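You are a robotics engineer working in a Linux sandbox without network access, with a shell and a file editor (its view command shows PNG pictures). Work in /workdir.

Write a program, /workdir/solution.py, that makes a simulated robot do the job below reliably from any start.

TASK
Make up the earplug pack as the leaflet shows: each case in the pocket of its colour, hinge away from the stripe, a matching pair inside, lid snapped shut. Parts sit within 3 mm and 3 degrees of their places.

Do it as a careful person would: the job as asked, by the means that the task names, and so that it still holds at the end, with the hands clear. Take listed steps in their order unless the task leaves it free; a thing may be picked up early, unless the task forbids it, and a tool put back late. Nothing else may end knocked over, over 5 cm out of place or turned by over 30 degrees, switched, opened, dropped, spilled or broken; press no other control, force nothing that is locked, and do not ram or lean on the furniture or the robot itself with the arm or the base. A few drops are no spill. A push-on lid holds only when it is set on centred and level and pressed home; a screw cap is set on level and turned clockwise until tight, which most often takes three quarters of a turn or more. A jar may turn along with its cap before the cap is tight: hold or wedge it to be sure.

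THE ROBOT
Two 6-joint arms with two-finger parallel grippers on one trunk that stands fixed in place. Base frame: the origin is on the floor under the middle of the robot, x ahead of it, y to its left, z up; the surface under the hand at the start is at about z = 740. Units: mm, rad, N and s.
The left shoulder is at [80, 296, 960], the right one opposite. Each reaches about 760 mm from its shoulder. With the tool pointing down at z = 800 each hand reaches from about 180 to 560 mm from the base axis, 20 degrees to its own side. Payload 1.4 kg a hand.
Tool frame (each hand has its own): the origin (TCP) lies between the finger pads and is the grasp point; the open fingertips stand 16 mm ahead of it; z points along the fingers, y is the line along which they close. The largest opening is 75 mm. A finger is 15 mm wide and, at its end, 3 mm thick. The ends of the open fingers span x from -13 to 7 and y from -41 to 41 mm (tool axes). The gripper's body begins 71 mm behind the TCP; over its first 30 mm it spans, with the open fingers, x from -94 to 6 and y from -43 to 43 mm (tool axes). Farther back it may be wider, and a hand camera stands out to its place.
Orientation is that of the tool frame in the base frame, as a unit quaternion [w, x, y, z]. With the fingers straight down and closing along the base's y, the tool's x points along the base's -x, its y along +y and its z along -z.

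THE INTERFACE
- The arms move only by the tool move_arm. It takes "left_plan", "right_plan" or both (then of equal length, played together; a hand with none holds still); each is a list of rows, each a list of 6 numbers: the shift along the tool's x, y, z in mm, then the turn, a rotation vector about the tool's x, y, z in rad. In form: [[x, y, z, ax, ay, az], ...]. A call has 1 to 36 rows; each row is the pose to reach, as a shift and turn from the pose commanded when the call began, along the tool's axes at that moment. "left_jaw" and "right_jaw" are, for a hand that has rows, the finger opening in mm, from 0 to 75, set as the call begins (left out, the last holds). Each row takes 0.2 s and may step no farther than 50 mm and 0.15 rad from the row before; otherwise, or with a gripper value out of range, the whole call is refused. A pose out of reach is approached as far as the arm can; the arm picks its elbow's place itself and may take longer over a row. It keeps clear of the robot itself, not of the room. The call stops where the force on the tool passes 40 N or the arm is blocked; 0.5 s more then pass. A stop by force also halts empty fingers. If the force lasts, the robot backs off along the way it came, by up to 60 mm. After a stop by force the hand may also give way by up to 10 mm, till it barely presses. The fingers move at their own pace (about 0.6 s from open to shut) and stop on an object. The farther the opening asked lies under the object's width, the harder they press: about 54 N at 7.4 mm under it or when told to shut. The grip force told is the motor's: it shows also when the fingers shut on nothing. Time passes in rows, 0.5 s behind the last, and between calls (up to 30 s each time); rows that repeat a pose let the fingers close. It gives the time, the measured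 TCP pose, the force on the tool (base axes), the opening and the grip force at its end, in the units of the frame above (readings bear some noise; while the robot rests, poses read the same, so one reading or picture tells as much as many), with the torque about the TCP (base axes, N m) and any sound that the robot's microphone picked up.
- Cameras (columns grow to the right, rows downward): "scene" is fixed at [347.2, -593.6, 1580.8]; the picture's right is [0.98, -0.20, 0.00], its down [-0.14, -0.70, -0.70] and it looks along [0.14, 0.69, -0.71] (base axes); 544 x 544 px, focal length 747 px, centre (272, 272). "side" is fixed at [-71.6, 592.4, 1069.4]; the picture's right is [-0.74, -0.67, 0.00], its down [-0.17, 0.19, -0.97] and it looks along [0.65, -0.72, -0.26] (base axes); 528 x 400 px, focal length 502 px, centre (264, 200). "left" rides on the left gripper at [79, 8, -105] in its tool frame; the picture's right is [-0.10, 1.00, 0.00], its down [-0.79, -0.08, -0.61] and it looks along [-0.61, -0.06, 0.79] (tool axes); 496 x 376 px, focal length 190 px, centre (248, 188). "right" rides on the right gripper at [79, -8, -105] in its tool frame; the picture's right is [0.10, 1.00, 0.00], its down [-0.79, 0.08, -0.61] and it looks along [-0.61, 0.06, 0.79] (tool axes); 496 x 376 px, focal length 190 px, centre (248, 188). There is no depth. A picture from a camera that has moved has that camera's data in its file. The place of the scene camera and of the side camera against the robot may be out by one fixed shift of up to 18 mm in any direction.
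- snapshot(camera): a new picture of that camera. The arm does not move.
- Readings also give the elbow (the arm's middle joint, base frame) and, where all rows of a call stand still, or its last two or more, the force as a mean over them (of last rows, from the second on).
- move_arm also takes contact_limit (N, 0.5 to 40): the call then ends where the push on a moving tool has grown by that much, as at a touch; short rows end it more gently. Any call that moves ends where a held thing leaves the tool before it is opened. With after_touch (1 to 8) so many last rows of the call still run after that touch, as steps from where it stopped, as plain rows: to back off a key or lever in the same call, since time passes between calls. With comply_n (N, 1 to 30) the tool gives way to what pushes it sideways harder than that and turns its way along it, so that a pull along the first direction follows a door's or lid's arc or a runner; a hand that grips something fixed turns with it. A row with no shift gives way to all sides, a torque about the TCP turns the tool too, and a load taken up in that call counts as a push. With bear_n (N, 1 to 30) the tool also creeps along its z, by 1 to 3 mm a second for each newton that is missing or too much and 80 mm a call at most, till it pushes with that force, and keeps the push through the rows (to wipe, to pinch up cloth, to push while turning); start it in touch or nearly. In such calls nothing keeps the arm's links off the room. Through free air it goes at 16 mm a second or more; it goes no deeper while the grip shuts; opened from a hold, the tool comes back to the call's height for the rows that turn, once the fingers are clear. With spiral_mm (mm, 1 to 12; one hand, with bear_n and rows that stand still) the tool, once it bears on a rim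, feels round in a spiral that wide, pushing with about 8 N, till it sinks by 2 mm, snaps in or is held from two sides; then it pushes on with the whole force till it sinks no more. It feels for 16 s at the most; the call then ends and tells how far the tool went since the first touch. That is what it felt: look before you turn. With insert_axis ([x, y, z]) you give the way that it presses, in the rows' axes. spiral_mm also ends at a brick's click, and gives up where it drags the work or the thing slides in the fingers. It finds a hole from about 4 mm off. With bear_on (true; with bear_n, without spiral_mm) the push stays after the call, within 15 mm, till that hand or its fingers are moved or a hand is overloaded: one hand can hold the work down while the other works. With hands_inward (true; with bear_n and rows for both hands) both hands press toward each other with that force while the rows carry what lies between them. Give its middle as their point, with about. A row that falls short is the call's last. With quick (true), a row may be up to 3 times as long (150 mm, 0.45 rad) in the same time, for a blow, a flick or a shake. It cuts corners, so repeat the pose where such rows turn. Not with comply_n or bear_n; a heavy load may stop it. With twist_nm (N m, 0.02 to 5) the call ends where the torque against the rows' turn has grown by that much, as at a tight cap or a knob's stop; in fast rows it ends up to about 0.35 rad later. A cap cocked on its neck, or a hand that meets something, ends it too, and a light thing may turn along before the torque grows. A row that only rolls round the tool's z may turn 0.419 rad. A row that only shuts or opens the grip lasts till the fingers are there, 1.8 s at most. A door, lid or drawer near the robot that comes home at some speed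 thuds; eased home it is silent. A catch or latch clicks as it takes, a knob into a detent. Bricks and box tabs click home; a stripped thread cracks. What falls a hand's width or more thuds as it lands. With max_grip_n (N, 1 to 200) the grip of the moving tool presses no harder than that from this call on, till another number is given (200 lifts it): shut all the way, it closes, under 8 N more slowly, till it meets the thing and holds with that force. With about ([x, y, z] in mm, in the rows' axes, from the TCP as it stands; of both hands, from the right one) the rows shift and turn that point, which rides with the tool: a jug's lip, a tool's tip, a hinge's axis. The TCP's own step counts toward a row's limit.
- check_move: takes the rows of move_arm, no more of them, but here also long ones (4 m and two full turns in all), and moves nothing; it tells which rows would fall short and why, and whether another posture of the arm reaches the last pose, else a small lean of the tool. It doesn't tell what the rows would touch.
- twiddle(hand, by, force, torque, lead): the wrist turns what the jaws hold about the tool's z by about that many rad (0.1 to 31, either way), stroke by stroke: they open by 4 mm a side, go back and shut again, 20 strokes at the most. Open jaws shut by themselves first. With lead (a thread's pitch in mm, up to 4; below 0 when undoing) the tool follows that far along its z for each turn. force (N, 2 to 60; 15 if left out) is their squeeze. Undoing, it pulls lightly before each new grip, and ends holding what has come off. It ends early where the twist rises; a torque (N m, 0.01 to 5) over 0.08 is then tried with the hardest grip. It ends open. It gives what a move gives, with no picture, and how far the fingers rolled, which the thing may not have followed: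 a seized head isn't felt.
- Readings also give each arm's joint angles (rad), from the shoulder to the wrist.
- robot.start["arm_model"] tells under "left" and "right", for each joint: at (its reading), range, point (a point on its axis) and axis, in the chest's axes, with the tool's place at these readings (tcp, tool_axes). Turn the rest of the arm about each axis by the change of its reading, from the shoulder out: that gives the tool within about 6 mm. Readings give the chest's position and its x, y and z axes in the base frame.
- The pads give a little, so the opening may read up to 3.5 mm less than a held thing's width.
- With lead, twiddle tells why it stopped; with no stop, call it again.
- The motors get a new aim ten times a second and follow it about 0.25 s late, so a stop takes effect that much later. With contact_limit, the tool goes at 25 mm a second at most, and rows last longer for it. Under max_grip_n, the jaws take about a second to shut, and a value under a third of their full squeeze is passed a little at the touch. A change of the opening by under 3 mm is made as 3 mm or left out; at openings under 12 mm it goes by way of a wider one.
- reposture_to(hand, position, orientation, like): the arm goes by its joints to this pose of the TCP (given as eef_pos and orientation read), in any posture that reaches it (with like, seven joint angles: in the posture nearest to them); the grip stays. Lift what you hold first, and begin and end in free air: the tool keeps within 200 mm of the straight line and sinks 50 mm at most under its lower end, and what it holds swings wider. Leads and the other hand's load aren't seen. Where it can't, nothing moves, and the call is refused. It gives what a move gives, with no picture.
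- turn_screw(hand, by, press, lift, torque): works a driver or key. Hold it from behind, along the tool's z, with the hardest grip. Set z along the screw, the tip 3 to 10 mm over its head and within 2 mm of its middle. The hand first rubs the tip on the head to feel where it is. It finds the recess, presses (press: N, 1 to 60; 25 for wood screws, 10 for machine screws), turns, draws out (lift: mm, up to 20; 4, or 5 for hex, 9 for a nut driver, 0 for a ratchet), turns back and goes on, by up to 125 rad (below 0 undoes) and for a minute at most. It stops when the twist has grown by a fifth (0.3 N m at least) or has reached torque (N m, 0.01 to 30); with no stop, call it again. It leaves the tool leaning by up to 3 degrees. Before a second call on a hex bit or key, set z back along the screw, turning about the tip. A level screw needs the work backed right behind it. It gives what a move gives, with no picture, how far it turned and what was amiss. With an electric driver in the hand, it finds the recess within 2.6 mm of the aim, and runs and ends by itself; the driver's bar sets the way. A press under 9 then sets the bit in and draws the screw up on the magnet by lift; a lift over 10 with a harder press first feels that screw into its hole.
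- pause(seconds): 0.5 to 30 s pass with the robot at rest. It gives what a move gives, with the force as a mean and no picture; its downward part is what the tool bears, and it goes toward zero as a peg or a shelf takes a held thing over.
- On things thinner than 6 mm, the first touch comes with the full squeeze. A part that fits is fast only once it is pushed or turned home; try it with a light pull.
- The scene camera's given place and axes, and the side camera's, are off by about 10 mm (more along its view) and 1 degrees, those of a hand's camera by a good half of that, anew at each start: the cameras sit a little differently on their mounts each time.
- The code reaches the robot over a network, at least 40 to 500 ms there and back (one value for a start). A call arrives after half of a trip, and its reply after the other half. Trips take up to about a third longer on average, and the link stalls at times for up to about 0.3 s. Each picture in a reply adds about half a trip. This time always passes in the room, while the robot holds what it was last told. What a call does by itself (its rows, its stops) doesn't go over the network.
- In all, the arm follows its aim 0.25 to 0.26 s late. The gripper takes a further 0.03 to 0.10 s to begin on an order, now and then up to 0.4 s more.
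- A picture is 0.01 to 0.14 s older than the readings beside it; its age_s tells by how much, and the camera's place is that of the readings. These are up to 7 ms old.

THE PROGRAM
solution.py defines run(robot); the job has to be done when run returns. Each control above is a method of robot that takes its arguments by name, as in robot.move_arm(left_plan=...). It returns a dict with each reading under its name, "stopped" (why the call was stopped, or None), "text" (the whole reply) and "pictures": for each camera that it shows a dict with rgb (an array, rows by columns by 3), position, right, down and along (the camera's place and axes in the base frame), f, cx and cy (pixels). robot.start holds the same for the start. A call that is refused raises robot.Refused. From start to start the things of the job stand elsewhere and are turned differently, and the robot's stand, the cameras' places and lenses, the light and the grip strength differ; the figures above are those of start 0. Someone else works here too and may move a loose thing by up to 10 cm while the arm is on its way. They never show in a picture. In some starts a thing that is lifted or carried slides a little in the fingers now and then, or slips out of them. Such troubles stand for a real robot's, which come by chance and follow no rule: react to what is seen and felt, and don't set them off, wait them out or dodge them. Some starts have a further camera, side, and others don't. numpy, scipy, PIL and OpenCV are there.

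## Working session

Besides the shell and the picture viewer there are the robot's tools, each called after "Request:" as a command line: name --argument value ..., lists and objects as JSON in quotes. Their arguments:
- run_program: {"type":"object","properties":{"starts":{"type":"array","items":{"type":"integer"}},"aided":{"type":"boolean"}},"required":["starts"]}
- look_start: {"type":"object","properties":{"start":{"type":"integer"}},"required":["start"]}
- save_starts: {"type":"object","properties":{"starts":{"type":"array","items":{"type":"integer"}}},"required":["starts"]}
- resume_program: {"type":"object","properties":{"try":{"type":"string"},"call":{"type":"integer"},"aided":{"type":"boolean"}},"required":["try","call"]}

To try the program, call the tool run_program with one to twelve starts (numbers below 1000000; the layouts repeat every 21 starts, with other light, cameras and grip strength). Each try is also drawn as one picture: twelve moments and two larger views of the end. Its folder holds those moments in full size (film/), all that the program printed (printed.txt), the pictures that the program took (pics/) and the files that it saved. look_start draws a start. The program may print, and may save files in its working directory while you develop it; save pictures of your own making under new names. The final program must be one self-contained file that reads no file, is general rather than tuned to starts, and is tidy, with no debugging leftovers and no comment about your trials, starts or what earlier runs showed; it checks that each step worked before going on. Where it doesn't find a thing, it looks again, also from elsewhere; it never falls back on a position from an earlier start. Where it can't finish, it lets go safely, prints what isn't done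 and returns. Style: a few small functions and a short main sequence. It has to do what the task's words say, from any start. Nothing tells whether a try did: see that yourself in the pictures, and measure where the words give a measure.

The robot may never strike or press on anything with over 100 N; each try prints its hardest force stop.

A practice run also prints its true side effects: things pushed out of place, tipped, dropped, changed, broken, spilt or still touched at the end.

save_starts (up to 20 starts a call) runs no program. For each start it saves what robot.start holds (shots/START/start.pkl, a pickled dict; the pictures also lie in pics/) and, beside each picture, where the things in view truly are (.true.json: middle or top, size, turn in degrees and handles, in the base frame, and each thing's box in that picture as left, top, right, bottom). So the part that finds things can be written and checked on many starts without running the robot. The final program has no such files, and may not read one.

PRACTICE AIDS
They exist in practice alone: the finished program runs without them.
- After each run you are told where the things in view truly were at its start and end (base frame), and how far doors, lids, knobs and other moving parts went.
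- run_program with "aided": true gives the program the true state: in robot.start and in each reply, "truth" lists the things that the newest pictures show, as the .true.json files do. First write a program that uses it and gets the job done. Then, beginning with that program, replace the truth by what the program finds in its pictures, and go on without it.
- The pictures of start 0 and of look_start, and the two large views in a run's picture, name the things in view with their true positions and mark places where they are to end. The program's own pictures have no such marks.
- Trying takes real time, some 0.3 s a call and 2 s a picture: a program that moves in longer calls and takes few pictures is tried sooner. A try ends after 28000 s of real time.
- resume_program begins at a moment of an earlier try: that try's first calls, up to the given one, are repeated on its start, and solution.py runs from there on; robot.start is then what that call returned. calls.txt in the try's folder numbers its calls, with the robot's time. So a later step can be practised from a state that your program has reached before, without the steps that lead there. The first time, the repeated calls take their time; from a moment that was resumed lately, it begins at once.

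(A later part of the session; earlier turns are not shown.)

```bash
cd /workdir; cat p3_view.py p4_find.py
```

```text
# ---------------------------------------------------------------- pictures and outline fitting

TINTS = {"red": (3.0, 1.5), "yellow": (-1.5, -3.0), "green": (-3.5, -2.0), "blue": (-1.5, 2.5)}


def ramp(value, low, high):
    return np.clip((value - low) / (high - low), 0, 1)


class View:
    """A picture, its camera's pose, and how much each pixel looks like each material."""

    def __init__(self, picture, gains=1.0):
        self.rgb = (picture["rgb"] * gains).astype(np.float32)
        self.focal = picture["f"]
        self.centre = np.array([picture["cx"], picture["cy"]]) - 0.5
        axes = np.column_stack([picture[name] for name in ("right", "down", "along")])
        self.camera = pose(picture["position"], Rotation.from_matrix(axes).as_matrix())
        self.hidden = np.zeros(self.rgb.shape[:2], np.uint8)
        soft = cv2.GaussianBlur(self.rgb, (0, 0), 0.7) + 3
        warm, cold = np.log(soft[..., 0] / soft[..., 1]), np.log(soft[..., 2] / soft[..., 1])
        light = soft.max(axis=2)
        lit = ramp(light, 10, 18)
        self.looks = {
            "red": ramp(warm, 0.6, 0.9) * ramp(cold, -1.3, -1.0) * lit,
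            "yellow": ramp(cold, -0.8, -1.15) * ramp(warm, -0.1, 0.1) * ramp(warm, 0.85, 0.65) * lit,
            "green": ramp(warm, -0.1, -0.45) * ramp(warm + cold, -0.62, -0.9) * ramp(cold, 0.0, -0.2) * lit,
            "blue": ramp(cold, -0.05, 0.25) * ramp(warm, 0.1, -0.1) * lit,
            "wood": ramp(warm - cold, 0.37, 0.55) * ramp(warm, 0.0, 0.12) * ramp(warm, 0.7, 0.55)
            * ramp(cold, -1.1, -0.85) * ramp(light, 20, 45),
            "white": ramp(np.hypot(warm - 0.09, cold + 0.12), 0.31, 0.17) * ramp(light, 35, 80),
            "dark": ramp(light, 85, 50),
            "light": 2.5 * np.log(light),
        }
        self.looks["paint"] = np.max([self.looks[colour] for colour in COLOURS], axis=0)
        for colour, (by_warm, by_cold) in TINTS.items():
            self.looks[colour + " tint"] = by_warm * warm + by_cold * cold

    def project(self, points):
        """Pixels of points given in the camera's frame."""
        return self.centre + self.focal * points[..., :2] / np.maximum(points[..., 2:], 5.0)

    def pixels(self, points):
        return self.project(apply(inverse(self.camera), points))

    def on_plane(self, pixels, height):
        """Where the rays of these pixels meet a level plane."""
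        rays = np.insert((np.asarray(pixels) - self.centre) / self.focal, 2, 1.0, axis=-1)
        rays = rays @ self.camera[:3, :3].T
        return self.camera[:3, 3] + rays * (height - self.camera[2, 3]) / np.minimum(rays[..., 2:], -1e-3)

    def shows(self, pixels):
        return sample(1 - self.hidden, pixels, cv2.INTER_NEAREST) > 0

    def cover(self, mask, points, margin):
        """Marks the outline of a convex body (camera frame) in a mask."""
        hull = np.round(cv2.convexHull(self.project(points).astype(np.float32))).astype(np.int32)
        cv2.fillConvexPoly(mask, hull, 1)
        if margin:
            cv2.polylines(mask, [hull], True, 1, 2 * margin)


def sample(image, pixels, how=cv2.INTER_LINEAR):
    spots = np.asarray(pixels, np.float32)
    values = cv2.remap(image, spots.reshape(len(spots), -1, 2), None, how)
    return values.reshape(spots.shape[:-1] + image.shape[2:])


def edge_points(view, corners, edges, spacing=3.0):
    """Spreads points over edges (pairs of corner numbers, the inside on their right in the picture).

    Gives each point's edge and its share of the way along it."""
    first, last = corners[edges[:, 0]], corners[edges[:, 1]]
    counts = np.ceil(np.linalg.norm(view.project(last) - view.project(first), axis=1) / spacing)
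    counts = np.clip(counts, 1, 40).astype(int)
    which = np.repeat(np.arange(len(edges)), counts)
    rank = np.arange(len(which)) - np.repeat(np.cumsum(counts) - counts, counts)
    ahead = np.minimum(first[which, 2], last[which, 2]) > 15
    return which[ahead], ((rank + 0.5) / counts[which])[ahead]


def find_edges(view, pixels, normals, inside, reach):
    """Seeks, along each normal, the edge at which the given material ends: its offset and trust."""
    steps = np.arange(-2 * reach - 6, 2 * reach + 7) / 2
    spots = pixels[:, None] + steps[:, None] * normals[:, None]
    along = 0.8 * normals[:, None, ::-1] * [1, -1]
    colour = sum(sample(view.rgb, spots + k * along) for k in (-1, 0, 1)) / 3
    look = np.zeros(spots.shape[:2])
    for name in set(inside):
        look[inside == name] = sample(view.looks[name], spots[inside == name])
    count = len(steps) - 12

    def at(values, *shifts):
        return sum(values[:, 6 + k:6 + k + count] for k in shifts) / len(shifts)

    within, beyond = at(colour, -3, -4), at(colour, 3, 4)
    change = at(colour, 1, 2) - at(colour, -1, -2)
    strength = np.linalg.norm(change / (within + beyond + 24), axis=2)
    pale = np.isin(inside, ("wood", "white"))[:, None]
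    darker = ramp(within.sum(axis=2) / (beyond.sum(axis=2) + 1), 1.3, 1.9) * pale
    ends = at(look, -3, -4, -5) - at(look, 3, 4, 5) * (1 - darker)
    seen = view.shows(spots)
    score = ends * np.sqrt(ramp(strength, 0.03, np.where(pale, 0.25, 0.5))) * (at(seen * 1.0, -4, 0, 4) == 1)
    best = np.argmax(score * (1 - 0.4 * (steps[6:-6] / reach) ** 2), axis=1)
    rows = np.arange(len(pixels))[:, None]
    near = colour[rows, best[:, None] + np.arange(2, 11)]
    span = near[:, -2:].mean(axis=1) - near[:, :2].mean(axis=1)
    slope = np.maximum(np.einsum("nkc,nc->nk", np.diff(near, axis=1), span), 0) ** 2 + 1e-9
    fine = slope @ (np.arange(8) - 3.5) / slope.sum(axis=1) / 2
    return steps[6:-6][best] + fine, ramp(score[rows[:, 0], best], 0.12, 0.5)


class Outline:
    """Points on the edges that a model shows in a view."""

    def __init__(self, view, corners, edges, inside, keep=None):
        which, share = edge_points(view, corners, edges)
        self.view, self.edges, self.share, self.inside = view, edges[which], share[:, None], inside[which]
        self.pixels = self.place(corners)
        ends = view.project(corners[self.edges])
        way = ends[:, 1] - ends[:, 0]
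        self.normals = way[:, ::-1] * [1, -1] / (np.linalg.norm(way, axis=1, keepdims=True) + 1e-9)
        if len(which):
            good = view.shows(self.pixels) & (keep(self.pixels, which) if keep else True)
            for name in ("edges", "share", "inside", "pixels", "normals"):
                setattr(self, name, getattr(self, name)[good])

    def place(self, corners):
        return self.view.project(corners[self.edges[:, 0]] * (1 - self.share) + corners[self.edges[:, 1]] * self.share)

    def best_shift(self, reach):
        """The shift in the picture that best brings the outline onto its materials' borders."""
        steps = np.arange(-reach, reach + 1, 2.0)
        shifts = np.stack(np.meshgrid(steps, steps), axis=-1).reshape(-1, 2)
        score = np.zeros(len(shifts))
        for name in set(self.inside) - {"light"}:
            chosen = np.flatnonzero(self.inside == name)[::2]
            spots, out = self.pixels[chosen] + shifts[:, None], 2.5 * self.normals[chosen]
            look = self.view.looks[name.split()[0]]
            gain = (sample(look, spots - out) - sample(look, spots + out)) * self.view.shows(spots + out)
            score += gain.sum(axis=1) * (2 if name == "paint" else 1)
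        return shifts[np.argmax(score * (1 - 0.1 * (shifts ** 2).sum(axis=1) / reach ** 2))]


def fit(models, spread, reaches, search=0):
    """Fits numbers to the outlines seen. A model is (view, corners(numbers), outline(corners)).

    The numbers start at zero and are held there by their spread. Gives them, the share of the
    outline that was found, and their remaining covariance."""
    spread = np.asarray(spread, float)
    numbers, share, information = np.zeros(len(spread)), 0.0, np.diag(spread ** -2.0)
    for reach in ([None] if search else []) + list(reaches):
        slopes, gaps, trusts, worths = [], [], [], []
        for view, corners, outline_of in models:
            outline = outline_of(corners(numbers))
            if len(outline.pixels) < 4:
                continue
            if reach is None:
                gap, trust = outline.normals @ outline.best_shift(search), np.ones(len(outline.pixels))
            else:
                gap, trust = find_edges(view, outline.pixels, outline.normals, outline.inside, reach)
            moved = [outline.place(corners(numbers + nudge)) - outline.pixels for nudge in np.diag(spread * 0.01)]
            slopes.append(np.einsum("knc,nc->nk", moved, outline.normals) / (spread * 0.01))
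            gaps.append(gap), trusts.append(trust)
            worths.append(np.where(outline.inside == "light", 6.0 if (reach or 9) < 5 else 0.0, 1.0))
        if not gaps:
            return numbers, 0.0, np.diag(spread ** 2)
        slope, gap, trust = np.vstack(slopes), np.concatenate(gaps), np.concatenate(trusts)
        change, scale = np.zeros(len(spread)), max(0.4, (reach or 20) / 4)
        for widen in (4, 2, 1, 1):
            miss = gap - slope @ change
            weight = trust * np.concatenate(worths) / (1 + (miss / (widen * scale)) ** 2) ** 2 / (2 * scale) ** 2
            information = slope.T * weight @ slope + np.diag(spread ** -2.0)
            change = np.linalg.solve(information, slope.T * weight @ gap - numbers / spread ** 2)
        numbers = numbers + change
        share = float(np.mean((trust > 0.3) & (np.abs(gap - slope @ change) < 1.0)))
    return numbers, share, np.linalg.inv(information)


def hull_edges(view, corners, numbers):
    hull = numbers[cv2.convexHull(view.project(corners[numbers]).astype(np.float32), returnPoints=False)[:, 0]]
    return np.column_stack([hull, np.roll(hull, -1)])


def body_outline(view, corners, parts, material, lines=()):
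    """The outline of a body made of convex parts (lists of corner numbers), and its light borders."""
    hulls = [hull_edges(view, corners, part) for part in parts]
    owner = np.concatenate([np.full(len(hull), k) for k, hull in enumerate(hulls)] + [np.full(len(lines), -1)])

    def outermost(pixels, which):
        good = np.ones(len(pixels), bool)
        for k, part in enumerate(parts if len(parts) > 1 else []):
            mask = np.zeros_like(view.hidden)
            view.cover(mask, corners[part], 2)
            good &= np.isin(owner[which], (k, -1)) | (sample(mask, pixels, cv2.INTER_NEAREST) == 0)
        return good

    return Outline(view, corners, np.vstack(hulls + list(lines)), np.where(owner < 0, "light", material), outermost)


# ---------------------------------------------------------------- finding things in a picture

GOOD_MATCH, CLEAR_MATCH = 0.57, 0.7
WOOD_HUE = np.array([1.31, 1.0, 0.63])


def hide_hand(view, mount, opening):
    to_camera = inverse(mount)
    for part in both_fingers(FINGER[2:-1], opening) + both_fingers(FINGER_ROOT, opening) + (PALM,):
        view.cover(view.hidden, apply(to_camera, part), 1)


def with_things_hidden(view, things):
    result = copy(view)
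    result.hidden = np.max([view.hidden] + [silhouette(view, thing, 1) for thing in things], axis=0)
    return result


def fit_mount(mount, shots):
    """Corrects the camera's pose on the hand by the fingers, seen in (view, opening) shots."""
    steps = np.column_stack([np.arange(len(FINGER) - 1), np.arange(1, len(FINGER))])
    edges = np.vstack([steps, steps + len(FINGER)])

    def model(view, opening):
        fingers = np.vstack(both_fingers(FINGER, opening))
        return (view, lambda numbers: apply(inverse(mount @ step_pose(numbers)), fingers),
                lambda corners: Outline(view, corners, edges, np.full(len(edges), "dark")))

    numbers, share, _ = fit([model(*shot) for shot in shots], [5, 5, 8, 0.008, 0.008, 0.008], [8, 6, 4, 3, 2], 20)
    return mount @ step_pose(numbers), share


def board_pattern(x, y):
    """How much wood, and how much paint, speaks for the board at these points of its frame."""
    def within(centre_x, centre_y, half):
        return (np.abs(x - centre_x) < half[0]) & (np.abs(y - centre_y) < half[1])

    wood = 2.0 * within(0, 0, BOARD_HALF) - within(0, 0, BOARD_HALF + 30) - 4.0 * within(TRAY_X, 0, TRAY_HALF)
    paint = sum(6.0 * within(STRIPE_X, pocket_y, (9, 20)) for pocket_y in POCKET_YS)
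    return wood, paint


def rough_board_pose(view):
    """Where the board lies in the frame that the view's camera is given in."""
    cell = 5.0
    xs, ys = np.arange(0, 1000, cell), np.arange(-750, 750, cell)
    points = np.stack(np.meshgrid(xs, ys, [BOARD_HEIGHT], indexing="ij"), axis=-1)[:, :, 0]
    pixels = view.pixels(points)
    seen = view.shows(pixels) & (apply(inverse(view.camera), points)[..., 2] > 50)
    maps = [(2 * sample(view.looks["wood"], pixels) - 1) * seen, sample(view.looks["paint"], pixels) * seen]
    x, y = np.meshgrid(np.arange(-54, 55) * cell, np.arange(-70, 71) * cell, indexing="ij")
    found = []
    for yaw in np.radians(np.arange(-30, 31, 3)):
        pattern = board_pattern(x * np.cos(yaw) + y * np.sin(yaw), y * np.cos(yaw) - x * np.sin(yaw))
        score = sum(cv2.matchTemplate(layer, weights.astype(np.float32), cv2.TM_CCORR) for layer, weights in zip(maps, pattern))
        row, column = np.unravel_index(np.argmax(score), score.shape)
        found.append((score.max(), xs[row + 54], ys[column + 70], yaw))
    _, x, y, yaw = max(found)
    return flat_pose(x, y, BOARD_HEIGHT, yaw)


def white_balance(view):
    """The gains that give the board's wood its usual hue in a view that is placed on the board."""
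    pixels = view.pixels([(x, y, 0) for x in (-100, -45, -30, -15, 95) for y in range(-260, 261, 8)])
    wood = np.median(sample(view.rgb, pixels)[view.shows(pixels)], axis=0)
    return np.clip(WOOD_HUE * wood[1] / wood, 0.8, 1.25)


def tray_step(numbers):
    return flat_pose(numbers[0], numbers[1], 0, numbers[2])


def fit_camera(view, tray, root, doubt):
    """Fits six numbers for the camera (root makes a step of them) and three for the tray's shift."""
    def corners_for(numbers):
        corners = FIXTURE.copy()
        corners[TRAY_PART] = apply(tray @ tray_step(numbers[6:]), corners[TRAY_PART])
        return apply(inverse(view.camera @ step_pose(root @ numbers[:6])), corners)

    def outline_of(corners):
        stands = [hull_edges(view, corners, part)[:, ::-1] for part in STAND_PARTS if corners[part, 2].min() > 20]
        edges = np.vstack([FIXTURE_EDGES] + stands)
        return Outline(view, corners, edges, np.append(FIXTURE_INSIDE, ["wood"] * (len(edges) - len(FIXTURE_EDGES))))

    reaches = [reach for reach in (14, 10, 8, 6) if reach < 2 * doubt] + [5, 3, 2]
    return fit([(view, corners_for, outline_of)], [1] * 6 + [0.3, 0.3, 0.002], reaches, 30 if doubt > 6 else 0)


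def silhouette(view, thing, margin):
    mask, corners = np.zeros_like(view.hidden), apply(inverse(view.camera) @ thing.pose, thing.corners())
    for part in thing.parts() if corners[:, 2].min() > 20 else []:
        view.cover(mask, corners[part], margin)
    return mask


def overlap(view, thing):
    """The share of a thing's outline that its colour fills, less the share that spills round it."""
    inner, outer = (silhouette(view, thing, margin) > view.hidden for margin in (0, 4))
    look = view.looks[thing.colour]
    return float((2 * look[inner].sum() - look[outer].sum()) / max(inner.sum(), 30))


def aligned(view, thing):
    """Shifts a thing to where its outline holds most of its colour."""
    inner, outer = (silhouette(view, thing, margin) for margin in (0, 4))
    x, y, width, height = cv2.boundingRect(outer)
    if not inner.any():
        return thing
    reach = max(width, height) // 3
    look = np.pad(view.looks[thing.colour] * (view.hidden == 0), reach)[y:y + height + 2 * reach, x:x + width + 2 * reach]
    weights = (2 * inner.astype(np.float32) - outer)[y:y + height, x:x + width]
    shift = np.subtract(cv2.minMaxLoc(cv2.matchTemplate(look, weights, cv2.TM_CCORR))[3], reach)
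    middle = apply(thing.pose, thing.corners().mean(axis=0))
    return replace(thing, pose=shifted(thing.pose, view.on_plane(view.pixels(middle) + shift, middle[2]) - middle))


def fit_thing(views, thing, spread):
    """Fits a thing's pose and lid; spread tells how far each may be off. Gives it and its share."""
    def model(view):
        start = inverse(view.camera) @ thing.pose
        x, y, z = inverse(start)[:3, 3]
        from_front = thing.kind == "case" and not thing.on_lid and -x > abs(y) and z > 0.35 * np.hypot(x, y)
        lines = CASE_LINES[:3 if thing.lid > 2 else 2 if thing.lid > 1.2 else 0] if from_front else []
        return (view, lambda numbers: apply(start @ step_pose(numbers), thing.corners(numbers[6])),
                lambda corners: body_outline(view, corners, thing.parts(), thing.colour + " tint", lines))

    numbers, share, _ = fit([model(view) for view in views], np.maximum(spread, 1e-4), [4, 3, 2])
    return replace(thing, pose=thing.pose @ step_pose(numbers), lid=thing.lid + numbers[6]), share


def rest_height(kind, x, y):
    """The height of the origin of a thing that lies at this place."""
    lift = PLUG_RADIUS if kind == "plug" else 0.0
    to_pocket = max(abs(x - POCKET_X), min(abs(y - pocket_y) for pocket_y in POCKET_YS))
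    if kind == "plug" and np.all(np.abs(STANDS - [x, y]) < [10, 8], axis=1).any():
        return PLUG_ON_STAND
    if to_pocket < (14 if kind == "plug" else 2.5):
        return POCKET_FLOOR + (CASE_FLOOR + lift if kind == "plug" else 0)
    if np.all(np.abs([x - TRAY_X, y]) < TRAY_HALF):
        return TRAY_TOP + lift
    return lift + (0.0 if np.all(np.abs([x, y]) < BOARD_HALF) else TABLE)


def on_stand(thing):
    centred = np.abs(STANDS - thing.pose[:2, 3]).max(axis=1).min() < 2.5
    return centred and thing.pose[2, 3] > STAND_TOP and abs(yaw_of(thing.pose)) < 0.3


def fit_lying(view, thing):
    """Fits a thing that lies at rest. Gives it and how well it matches; the usual ways to lie count for more."""
    thing, share = fit_thing([view], thing, [6, 6, 0, 0, 0, 0.2, 0.005])
    return thing, (2 * share + overlap(view, thing)) / 3 + 0.12 * on_stand(thing) - 0.07 * thing.on_lid


def guesses(view, thing, pixel):
    """Ways in which a thing could lie so that the middle of its colour shows at a pixel."""
    middle = thing.corners().mean(axis=0)
    places = [(*STANDS[0],), (POCKET_X, POCKET_YS[0]), (STRIPE_X, 0), (-50, 0), (-200, 0)]
    for height, yaw in product({rest_height(thing.kind, *place) for place in places}, np.radians(np.arange(0, 360, 20))):
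        x, y, _ = view.on_plane(pixel, height + middle[2]) - turn([0, 0, yaw]) @ middle
        guess = aligned(view, replace(thing, pose=flat_pose(x, y, height, yaw)))
        if rest_height(thing.kind, *guess.pose[:2, 3]) == height:
            yield guess


def candidates(view, thing):
    """All places where a view shows the like of a thing, each with how well it matches."""
    mask = (view.looks[thing.colour] > 0.4) & (view.hidden == 0)
    mask = cv2.morphologyEx(mask.astype(np.uint8), cv2.MORPH_CLOSE, np.ones((3, 3)))
    _, _, sizes, middles = cv2.connectedComponentsWithStats(mask)
    smallest, largest = (700, 4000) if thing.kind == "case" else (50, 520)
    found = []
    for size, pixel in zip(sizes[1:, cv2.CC_STAT_AREA], middles[1:]):
        point = view.on_plane(pixel, TRAY_TOP)
        area = size * (apply(inverse(view.camera), point)[2] / view.focal) ** 2
        on_stripe = abs(point[0] - STRIPE_X) < 4 and min(abs(point[1] - y) for y in POCKET_YS) < 6
        if smallest < area < largest and -220 < point[0] < 150 and abs(point[1] - view.camera[1, 3]) < 170 and not on_stripe:
            for on_lid in {False, thing.kind == "case" and thing.lid > 0}:
                ranked = sorted(guesses(view, replace(thing, on_lid=on_lid), pixel), key=lambda guess: -overlap(view, guess))
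                found += [fit_lying(view, guess) for guess in ranked[:5]]
    return found


def sight(view, thing, scene):
    """Finds a thing in a view, at its last place or else anywhere. Tells whether it is there."""
    view = with_things_hidden(view, [other for other in scene.known(but=thing) if other.colour == thing.colour])
    best, match = (thing, 0.0) if thing.lost else fit_lying(view, thing)
    if match < CLEAR_MATCH:
        best, match = max([(best, match)] + candidates(view, thing), key=lambda fitted: fitted[1])
    thing.lost = match < GOOD_MATCH
    if not thing.lost:
        thing.pose, thing.on_lid = best.pose, best.on_lid
    return not thing.lost


def stripes_in(view):
    """The pockets whose stripes a view shows, by colour."""
    found = {}
    for y, colour in product(POCKET_YS, COLOURS):
        pixels = view.pixels([(STRIPE_X, y + shift, TRAY_TOP) for shift in np.linspace(-12, 12, 9)])
        if np.mean(sample(view.looks[colour], pixels) * view.shows(pixels)) > 0.5:
            found[colour] = y
    return found


def plugs_in(view, pocket):
    """How far to the left of a case's middle each plug in it lies, told by the plug's dark grooves."""
    ys = np.arange(-15, 15.1, 0.5)
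    spots = np.stack(np.meshgrid(np.arange(-9, 14, 0.5), ys, [CASE_FLOOR + 1.5 * PLUG_RADIUS], indexing="ij"), axis=-1)
    light = np.log(sample(view.rgb.max(axis=2), view.pixels(apply(pocket, spots[:, :, 0]))) + 3)
    grooves = cv2.morphologyEx(cv2.GaussianBlur(light, (0, 0), 1), cv2.MORPH_BLACKHAT, np.ones((11, 1)))
    score = np.convolve(grooves.mean(axis=0), np.ones(15) / 15, "same") * (np.abs(ys) < 12)
    least, found = max(0.045, score.max() / 2.5), []
    while score.max() > least:
        found.append(ys[np.argmax(score)])
        score[np.abs(ys - found[-1]) < 10] = 0
    return found
```

```bash
cd /workdir; cat p5_arm.py p6_hand.py
```

```text
# ---------------------------------------------------------------- the arms

JOINTS = [0, 1, 3, 4, 5, 6]
# How far each joint trails its command, when turning backward and forward.
FRICTION = np.array([(6.8, 32.5, 16, 15.5, 12, 11.5), (7.4, 25, 13, 13.5, 14, 12)]) * 1e-3
SCATTER = np.array([2, 4.5, 9, 5.5, 2, 2]) * 1e-3  # how far from its goal a joint that has moved comes to rest
STIFFNESS = np.array([80, 80, 80, 20, 20, 10]) * 1e3  # N mm per rad
SHOULDER = np.eye(6)[1]
JOINT_DOUBT, BOARD_DOUBT = [0.015, 0.02, 0.02, 0.05, 0.05, 0.05], [30, 30, 8, 0.015, 0.015, 0.06]


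class Trouble(Exception):
    """A step did not work out."""


def difference(target, frame):
    """The shift and the rotation vector that lead from a frame to a target."""
    return np.append(target[:3, 3] - frame[:3, 3], turn_vector(target[:3, :3] @ frame[:3, :3].T))


def moved_by(frame, change):
    return pose(frame[:3, 3] + change[:3], turn(change[3:]) @ frame[:3, :3])


class Chain:
    """An arm's kinematics in the base frame."""

    def __init__(self, model, chest):
        self.home, self.limits = np.array(model["at"])[JOINTS], np.array(model["range"])[JOINTS]
        self.limits[2, 0] = 0.3
        self.points = np.array(model["point"])[JOINTS] + chest
        self.axes = np.array(model["axis"])[JOINTS]
        self.axes /= np.linalg.norm(self.axes, axis=1, keepdims=True)
        self.end = pose(np.add(model["tcp"], chest), Rotation.from_matrix(np.transpose(model["tool_axes"])).as_matrix())

    def tool(self, joints):
        return self.tool_and_slopes(joints)[0]

    def tool_and_slopes(self, joints):
        frame, axes, points = np.eye(4), [], []
        for axis, point, rotation in zip(self.axes, self.points, turn(self.axes * (joints - self.home)[:, None])):
            axes.append(frame[:3, :3] @ axis), points.append(apply(frame, point))
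            frame = frame @ pose(point - rotation @ point, rotation)
        tool = frame @ self.end
        return tool, np.hstack([np.cross(axes, tool[:3, 3] - points), axes]).T

    def load(self, joints):
        """The joints' friction against its usual size: the shoulder's grows with the wrist's reach."""
        lifts = self.tool_and_slopes(joints)[1][2]
        return 1 + SHOULDER * (lifts[3] - lifts[1] - 450) / 490

    def solve(self, target, joints):
        """The joint angles for a pose, sought from the given ones, and how far they miss it."""
        weights = np.array([1, 1, 1, 200, 200, 200.0])
        for _ in range(30):
            tool, slopes = self.tool_and_slopes(joints)
            miss, slopes = difference(target, tool) * weights, slopes * weights[:, None]
            if np.linalg.norm(miss) < 0.02:
                break
            step = np.linalg.solve(slopes.T @ slopes + 4 * np.eye(6), slopes.T @ miss)
            joints = np.clip(joints + step * min(1, 0.4 / np.abs(step).max()), *self.limits.T)
        return joints, np.linalg.norm(miss)


class Arm:
    """One arm, steered by where its fingertips truly are on the board.

    A Kalman filter learns the errors of the joint readings and of the board's pose from each
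    picture of the hand's camera."""

    def __init__(self, robot, side, scene):
        self.robot, self.side, self.scene, self.reading = robot, side, scene, robot.start
        self.friction, self.gains = FRICTION.copy(), np.ones(3)
        self.parked, self.sees_board, self.clicks = False, False, 0
        self.sign = 1 if side == "left" else -1
        self.chain = Chain(robot.start["arm_model"][side], robot.start["chest position"])
        self.aim = self.chain.tool(self.joints)
        camera = View(robot.start["pictures"][side]).camera
        self.mount, self.tool_from_camera = inverse(self.aim) @ camera, apply(inverse(camera), robot.start[side + "_eef_pos"])
        self.board, self.errors, self.residue = np.eye(4), np.zeros(12), np.zeros(6)
        self.doubt = np.diag(JOINT_DOUBT + BOARD_DOUBT) ** 2

    @property
    def joints(self):
        return np.array(self.reading[self.side + "_joint angles"])[JOINTS]

    @property
    def opening(self):
        return self.reading[self.side + "_gripper_width"]

    @property
    def tips(self):
        """The frame between the fingertips' lowest corners, on the board."""
        return moved_by(self.tips_for(self.joints, self.errors), self.residue)

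    def tips_for(self, joints, errors):
        return inverse(self.board @ step_pose(errors[6:])) @ self.chain.tool(joints + errors[:6]) @ pose(FINGERTIP)

    def joints_for(self, tips, near):
        tool = self.board @ step_pose(self.errors[6:]) @ moved_by(tips, -self.residue) @ pose(-FINGERTIP)
        joints, miss = self.chain.solve(tool, near + self.errors[:6])
        return joints - self.errors[:6], miss

    def slopes(self, joints):
        """How the fingertips' frame shifts and turns with each joint."""
        here = self.tips_for(joints, self.errors)
        return np.column_stack([difference(self.tips_for(joints + nudge, self.errors), here) for nudge in np.eye(6) * 1e-4]) * 1e4

    def reaches(self, tips, straightest_elbow):
        if abs(yaw_of(tips)) > 2.3:
            return False
        joints, miss = self.joints_for(tips, np.array([0, 0.6, 1.5, 0.7, 1.57, 0]))
        room = np.minimum(joints - self.chain.limits[:, 0], self.chain.limits[:, 1] - joints)
        return miss < 0.5 and room.min() > 0.05 and joints[2] > straightest_elbow

    def note(self, reading):
        self.reading = reading
        self.clicks += "click" in str(reading.get("heard"))

    def play(self, commands, opening=None, **options):
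        """Sends rows of joint commands, as the poses that they stand for."""
        poses = [self.aim]
        for command in commands:
            last, target = poses[-1], self.chain.tool(np.clip(command, *self.chain.limits.T))
            change = difference(target, last)
            count = int(max(np.linalg.norm(change[:3]) / 48, np.linalg.norm(change[3:]) / 0.145)) + 1
            poses += [moved_by(last, change * (k + 1) / count) for k in range(count)]
        if opening is not None:
            options[self.side + "_jaw"] = float(np.clip(opening, 0, 75))
        for first in range(1, len(poses), 36):
            rows = poses[first:first + 36]
            steps = [inverse(self.aim) @ target for target in rows]
            options[self.side + "_plan"] = [[*step[:3, 3], *turn_vector(step)] for step in steps]
            self.parked = False
            self.note(self.robot.move_arm(**options))
            self.aim = self.chain.tool(self.joints) if self.reading["stopped"] else rows[-1]
            if self.reading["stopped"]:
                raise Trouble(f"the {self.side} arm stopped: {self.reading['stopped']}")

    def follow(self, path, touching=False, **options):
        """Runs along joint angles, leading each moving joint by what friction holds it back."""
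        path = np.vstack([self.joints, path])
        ways = np.clip(np.diff(path, axis=0) / 0.0003, -1, 1)
        lead = ways * np.where(ways > 0, self.friction[1], self.friction[0]) * [self.chain.load(joints) for joints in path[1:]]
        rows = path[1:] + lead
        self.play([path[0] + 0.8 * lead[0], *rows, rows[-1], rows[-1], path[-1]], **options)
        short = np.clip((path[-1] - self.joints) * ways[-1], -0.008, 0.008) * (np.abs(ways[-1]) == 1) * (not touching)
        self.friction[(ways[-1] > 0) * 1, np.arange(6)] += 0.35 * short
        self.friction = np.clip(self.friction, 0.6 * FRICTION, 1.5 * FRICTION)

    def trace(self, poses, **options):
        """Takes the fingertips through poses that lie close together."""
        joints, path = self.joints, []
        for target in poses:
            joints, miss = self.joints_for(target, joints)
            path.append(joints)
        if miss > 3:
            raise Trouble(f"the {self.side} arm can't reach there")
        self.follow(path, **options)

    def go(self, target, pace=20.0, **options):
        """Takes the fingertips to a pose along a straight line, at about pace mm a row."""
        change = difference(target, self.tips)
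        count = int(np.clip(max(np.linalg.norm(change[:3]) / pace, np.linalg.norm(change[3:]) / 0.05) + 1, 2, 32))
        shares = (1 - np.cos(np.linspace(0, np.pi, count + 1)[1:])) / 2
        self.trace([moved_by(self.tips, change * share) for share in shares], **options)

    def nudge(self, change, weights):
        """Makes a small change of pose with just those joints whose scatter is worth it."""
        slopes, wanted = weights @ self.slopes(self.joints), weights @ change
        choices = []
        for used in list(product((0, 1), repeat=6))[1:]:
            part = slopes * used
            step = np.linalg.solve(part.T @ part + 400 * np.eye(6), part.T @ wanted)
            choices.append((np.sum((wanted - part @ step) ** 2) + 0.4 * np.sum((SCATTER * part) ** 2), step))
        step = min(choices, key=lambda choice: choice[0])[1]
        self.follow(self.joints + np.outer([0.5, 1], step))

    def swing(self, joints):
        """How the fingertips' frame changes with each millimetre that the shoulder alone raises it."""
        change = self.slopes(joints) @ SHOULDER
        return change / change[2]

    def lower(self, depth):
        """Lowers the fingertips by the shoulder alone, so that the other joints add no scatter."""
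        step = -depth * SHOULDER / (self.slopes(self.joints)[2] @ SHOULDER)
        count = int(abs(depth) / 3) + 1
        self.follow(self.joints + np.outer(np.arange(1, count + 1) / count, step), touching=True)

    def press(self, force):
        """Presses straight down on what the fingertips touch, then eases off."""
        strain = self.slopes(self.joints)[2] * -force / STIFFNESS
        self.play(self.joints + np.outer([0.25, 0.5, 0.7, 0.85, 1, 1, 1, 0.7, 0.35, 0], strain))

    def set_fingers(self, opening, rows=3, **options):
        self.play([self.joints] * rows, opening, **options)

    def snapshot(self):
        """Takes a picture that goes with the readings: where the arm has crept on, both are taken anew."""
        for _ in range(3):
            view = View(self.robot.snapshot(camera=self.side)["pictures"][self.side], self.gains)
            read = np.array(self.reading[self.side + "_eef_pos"])
            if np.linalg.norm(apply(view.camera, self.tool_from_camera) - read) < 1.8:
                break
            self.note(self.robot.pause(seconds=0.5))
            if np.linalg.norm(self.reading[self.side + "_eef_pos"] - read) < 0.6:
                break
        return view

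    def camera_for(self, errors):
        return self.tips_for(self.joints, errors) @ pose(-FINGERTIP) @ self.mount

    def find_mount(self):
        """Finds the camera's place on the hand from the fingers, seen at two openings."""
        shots = [(self.snapshot(), self.opening)]
        self.set_fingers(75)
        mount, share = fit_mount(self.mount, shots + [(self.snapshot(), self.opening)])
        if share < 0.4:
            raise Trouble(f"the {self.side} camera doesn't find the fingers")
        self.mount = mount

    def find_board(self):
        """Finds the board afresh, wherever it lies in the camera's view."""
        self.board, self.errors[6:], self.residue = np.eye(4), 0, np.zeros(6)
        self.doubt = np.diag(JOINT_DOUBT + BOARD_DOUBT) ** 2
        view = self.snapshot()
        hide_hand(view, self.mount, self.opening)
        view.camera = self.camera_for(self.errors)
        self.board = rough_board_pose(view)
        self.gains = self.gains * white_balance(self.look(view))

    def look(self, view=None):
        """Takes a picture and finds the hand's place from it. Gives it, placed on the board."""
        view = view or self.snapshot()
        hide_hand(view, self.mount, self.opening)
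        view.camera = self.camera_for(self.errors)
        steps = [inverse(view.camera) @ self.camera_for(self.errors + nudge) for nudge in np.eye(12) * 1e-4]
        slopes = np.array([[*step[:3, 3], *turn_vector(step)] for step in steps]).T * 1e4
        passing = slopes[:, :6] @ slopes[:, :6].T * 1.2e-3 ** 2 + np.diag([0.4, 0.4, 0.4, 0.002, 0.002, 0.002]) ** 2
        root = np.linalg.cholesky(slopes @ self.doubt @ slopes.T + passing)
        doubt = 3 * np.linalg.norm(root * np.array([1.5, 1.5, 0.5, 190, 190, 100])[:, None]) / np.sqrt(2)
        numbers, share, remaining = fit_camera(with_things_hidden(view, self.scene.known()), self.scene.tray, root, doubt)
        self.sees_board = share > 0.3
        if not self.sees_board:
            raise Trouble(f"the {self.side} camera doesn't find the board")
        self.scene.tray = self.scene.tray @ tray_step(numbers[6:])
        numbers, remaining = numbers[:6], remaining[:6, :6]
        gain = self.doubt @ slopes.T @ np.linalg.inv(root).T
        self.errors = self.errors + gain @ numbers
        self.doubt = self.doubt - gain @ (np.eye(6) - remaining) @ gain.T + np.diag([4e-4] * 6 + [0.1] * 3 + [0] * 3) ** 2
        view.camera = view.camera @ step_pose(root @ numbers)
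        self.residue = difference(view.camera @ inverse(self.mount) @ pose(FINGERTIP), self.tips_for(self.joints, self.errors))
        return view


# ---------------------------------------------------------------- picking, placing and shutting

TRAVEL, OVER_LIDS = 45.0, 64.0  # the fingertips' height on the way, and where they cross an open lid
HOVER = 10.0  # how far above its place a thing is lined up
LID_REACH = 37.7  # from a hinge to the fingers that touch the free edge of its lid


@dataclass
class Grip:
    """A way to hold a thing."""
    width: float  # the opening that the fingers read on it
    ready: float  # the opening on the way down to it
    release: float  # the opening that lets it go
    squeeze: float
    leeway: tuple  # how far from their place the fingertips may be
    pose: np.ndarray = None  # of the fingertips, on the thing


@dataclass
class Landing:
    """How a kind of thing is lowered into its place."""
    fit: tuple  # how far from over its place it may be when it is lowered
    lowest: float  # the least height of the fingertips there
    sink: float  # how far it is steered beyond its place
    leeway: tuple  # how far from its place it may be let go


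GRIPS = {"case": Grip(34.3, 47, 44, 15, (2.5, 1.2, 0.9)), "wall": Grip(1.0, 15, 12, 10, (2.0, 1.5, 0.9)),
         "plug": Grip(10.7, 21, 14, 10, (1.8, 1.2, 0.8))}
LANDINGS = {"case": Landing((1.0, 0.7, 3), 0, 2, (2.2, 2.0, 2.1)), "plug": Landing((1.4, 0.8, 3), 16.2, 0.2, (2.2, 1.3, 1.2))}


def grips(thing, by_wall=False):
    """The ways to hold a thing, the best first: across it, and on demand by one wall of a case."""
    spots = [(thing.kind, (0, 0, 6.5) if thing.kind == "case" else (-5.5, 0, -0.8), 0)]
    if by_wall and thing.kind == "case":
        spots += [("wall", (-16.7, 0, 6.5), np.pi / 2), ("wall", (0, 16.7, 6.5), 0), ("wall", (0, -16.7, 6.5), 0)]
    for (name, middle, heading), flip, lean in product(spots, (0, np.pi), np.radians([28, 33, 38, 43, 15, 5])):
        yield replace(GRIPS[name], pose=flat_pose(*middle, heading + flip) @ pose((-3, 0, 0), hand_axes(lean)))


def clearance(scene, thing, points):
    """How far points keep from all but one thing, on their way straight down."""
    bodies = [FIXTURE[part] for part in (TRAY_PART, *STAND_PARTS)]
    bodies += [apply(other.pose, other.corners())[part] for other in scene.known(but=thing) for part in other.parts()]
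    gaps = [-cv2.pointPolygonTest(cv2.convexHull(body[:, :2].astype(np.float32)), (x, y), True)
            for body in bodies for x, y, z in points if z < body[:, 2].max()]
    return min(gaps + list(LEAFLET_FOOT + LEAFLET_SLOPE * points[:, 2] - points[:, 0]))


def free_grips(scene, thing, places, room, by_wall=False):
    """The grips for which the open hand has room when the thing lies at these places."""
    for grip in grips(thing, by_wall):
        hand = np.vstack(both_fingers(FINGER, grip.ready) + (PALM, HAND_CAMERA)) - FINGERTIP
        if all(clearance(scene, thing, apply(place @ grip.pose, hand)) > room for place in places):
            yield grip


def weights_for(leeway, heading=0.0, swing=np.zeros(6)):
    """Weighs a change of pose by its leeway, as it will stand after a swing has undone its height."""
    shear = np.eye(6) - np.outer(swing * [1, 1, 0, 1, 1, 1], np.eye(6)[2])
    return np.kron(np.eye(2), turn([0, 0, -heading])) @ shear / np.array([*leeway, *np.radians([2.5, 3, 1.5])])[:, None]


def rise(arm, height=TRAVEL):
    if arm.tips[2, 3] < height - 8:
        arm.go(at_height(arm.tips, height), pace=10)


def travel(arm, target, height=TRAVEL, **options):
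    """Rises, then goes over to a pose above the target."""
    rise(arm)
    arm.go(at_height(target, height), **options)


def settle(arm, aim, weights):
    """Corrects the hand until it is where aim(), which looks anew each time, wants it."""
    for tries in range(10):
        change = difference(aim(), arm.tips)
        if np.abs(weights @ change).max() < 1 + 0.1 * tries:
            return
        arm.nudge(change, weights)
    raise Trouble(f"the {arm.side} hand doesn't get to its place")


def holds(arm, grip):
    return abs(arm.opening - grip.width) < 2.5


def pick(arm, thing, grip):
    """Grips a thing. Gives the grip as it has turned out."""
    def aim():
        view = arm.look()
        if thing.kind == "case":
            seen, match = fit_lying(view, thing)
            if match < 0.45:
                raise Trouble(f"the {thing} isn't where it was")
            thing.pose = seen.pose
        return thing.pose @ grip.pose

    travel(arm, thing.pose @ grip.pose, opening=grip.ready)
    before = thing.pose
    sight(arm.look(), thing, arm.scene)
    change = difference(thing.pose, before)
    if thing.lost or thing.on_lid or np.linalg.norm(change[:3]) > 6 or abs(change[5]) > 0.3:
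        thing.lost = True
        raise Trouble(f"the {thing} isn't where it was")
    arm.go(shifted(thing.pose @ grip.pose, [0, 0, 1]), pace=8)
    settle(arm, aim, weights_for(grip.leeway, yaw_of(arm.tips)))
    square = flat_pose(*grip.pose[:3, 3], yaw_of(grip.pose))
    offset = inverse(thing.pose @ square) @ arm.tips
    arm.set_fingers(0, rows=6, max_grip_n=grip.squeeze)
    if not holds(arm, grip):
        arm.set_fingers(grip.ready)
        raise Trouble(f"the fingers missed the {thing}")
    return replace(grip, pose=square @ pose(offset[:3, 3] * [1, 0, 1], hand_axes(np.arctan2(offset[0, 2], -offset[2, 2]))))


def look_at_held(arm, thing, grip):
    """Looks how a thing lies in the fingers, in case that it has slid. Gives their pose on it."""
    thing.pose = arm.tips @ inverse(grip.pose)
    view = arm.look()
    if not holds(arm, grip):
        raise Trouble(f"the {thing} has slipped out")
    thing.pose = arm.tips @ inverse(grip.pose)
    if thing.kind == "case" or thing.pose[0, 3] < -30:
        thing.pose = fit_thing([view], thing, [0.15, 0.3, 1.0, 0.003, 0.02, 0.02, 0.005])[0].pose
    return inverse(thing.pose) @ arm.tips


def let_go(arm, thing, grip, place):
    arm.set_fingers(grip.release)
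    thing.pose = place
    arm.lower(-8)
    rise(arm)


def set_down(arm, thing, grip, place):
    """Sets a held thing down on the bare board."""
    target = place @ grip.pose
    travel(arm, target)
    with suppress(Trouble):
        look_at_held(arm, thing, grip)
    arm.go(shifted(target, [0, 0, 5]), pace=8)
    arm.lower(arm.tips[2, 3] - target[2, 3])
    let_go(arm, thing, grip, place)


def put(arm, thing, grip, goal):
    """Fits a held thing into its place, goal()."""
    landing = LANDINGS[thing.kind]

    def aim(height, hold):
        target = goal() @ hold
        target = at_height(target, max(target[2, 3], landing.lowest))
        return shifted(moved_by(target, swing * (height - 2)), [0, 0, 2]) if height else target

    def land(gap):
        for _ in range(3):
            arm.lower(gap + landing.sink)
            *aside, gap = -difference(aim(0, look_at_held(arm, thing, grip)), arm.tips)[:3]
            if gap < leeway[2]:
                break
        return np.all(np.abs([*aside, gap]) < leeway)

    swing = arm.swing(arm.joints_for(goal() @ grip.pose, arm.joints)[0])
    if thing.kind == "plug":
        travel(arm, shifted(aim(0, grip.pose), [-45 - aim(0, grip.pose)[0, 3], 0, 0]))
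        grip = replace(grip, pose=look_at_held(arm, thing, grip))
    travel(arm, aim(HOVER, grip.pose))
    for tries in range(8):
        leeway = np.array(landing.leeway) * (1 + 0.08 * tries)
        arm.go(aim(HOVER, look_at_held(arm, thing, grip)), pace=8)
        settle(arm, lambda: aim(HOVER, look_at_held(arm, thing, grip)), weights_for(landing.fit, swing=swing))
        if land(arm.tips[2, 3] - aim(0, inverse(thing.pose) @ arm.tips)[2, 3]):
            return let_go(arm, thing, grip, goal())
    raise Trouble(f"the {thing} doesn't go down into its place")


def rock_back(arm, case):
    """Brings a case that lies on its lid back onto its base, by drawing its raised wall down."""
    arm.look()
    for point in ((8, 0, 30), (8, 0, 18), (-24, 0, 16)):
        arm.go(pose(apply(case.pose, point), arm.tips[:3, :3]), pace=4)
    case.on_lid = False
    rise(arm)


def lid_path(case, lean):
    """Poses for the fingers, whose near edges push a lid's free edge up and towards its hinge.

    Pushed so, the case stays down in its pocket. Once the lid lies along the fingers, their tips
    carry it on round until it is flat."""
    outward = np.exp(1j * lean)
    run_up = LID_REACH * np.exp(1j * (np.pi - LID_OPEN)) + outward * np.array([7 - 19j, 6 - 16j, 4.5 - 13j, 2.5 - 9.5j, -5.5j, -3 - 1.5j])
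    sweep = (LID_REACH - 3.5) * np.exp(1j * np.linspace(np.radians(39), lean + np.radians(81), 14)) - 2
    tips = np.append(run_up, sweep) - 10j * outward
    carry_on = abs(tips[-1] + 2) * np.exp(1j * np.linspace(np.angle(tips[-1] + 2), np.radians(162), 8)[1:]) - 2
    return [case.pose @ pose(HINGE + (tip.real, 0, tip.imag), hand_axes(lean)) for tip in np.append(tips, carry_on)]


def shut_lid(arm, path):
    """Swings a lid over and, without letting it spring back, presses it home till it clicks."""
    def aim():
        arm.look()
        return path[0]

    rise(arm, OVER_LIDS + 3)
    travel(arm, path[0], OVER_LIDS, opening=14)
    with suppress(Trouble):
        arm.look()
    arm.go(shifted(path[0], [1, 0, 10]), pace=8)
    arm.go(aim(), pace=4)
    settle(arm, aim, weights_for((2, 2, 2)))
    clicks = arm.clicks
    arm.trace(path[1:], touching=True)
    for force in (7, 11, 16, 22):
        if arm.clicks == clicks and arm.tips[2, 3] > 19:
            arm.press(force)
    arm.lower(-8)
    arm.go(shifted(arm.tips, [-8, 0, 28]), pace=8)
```

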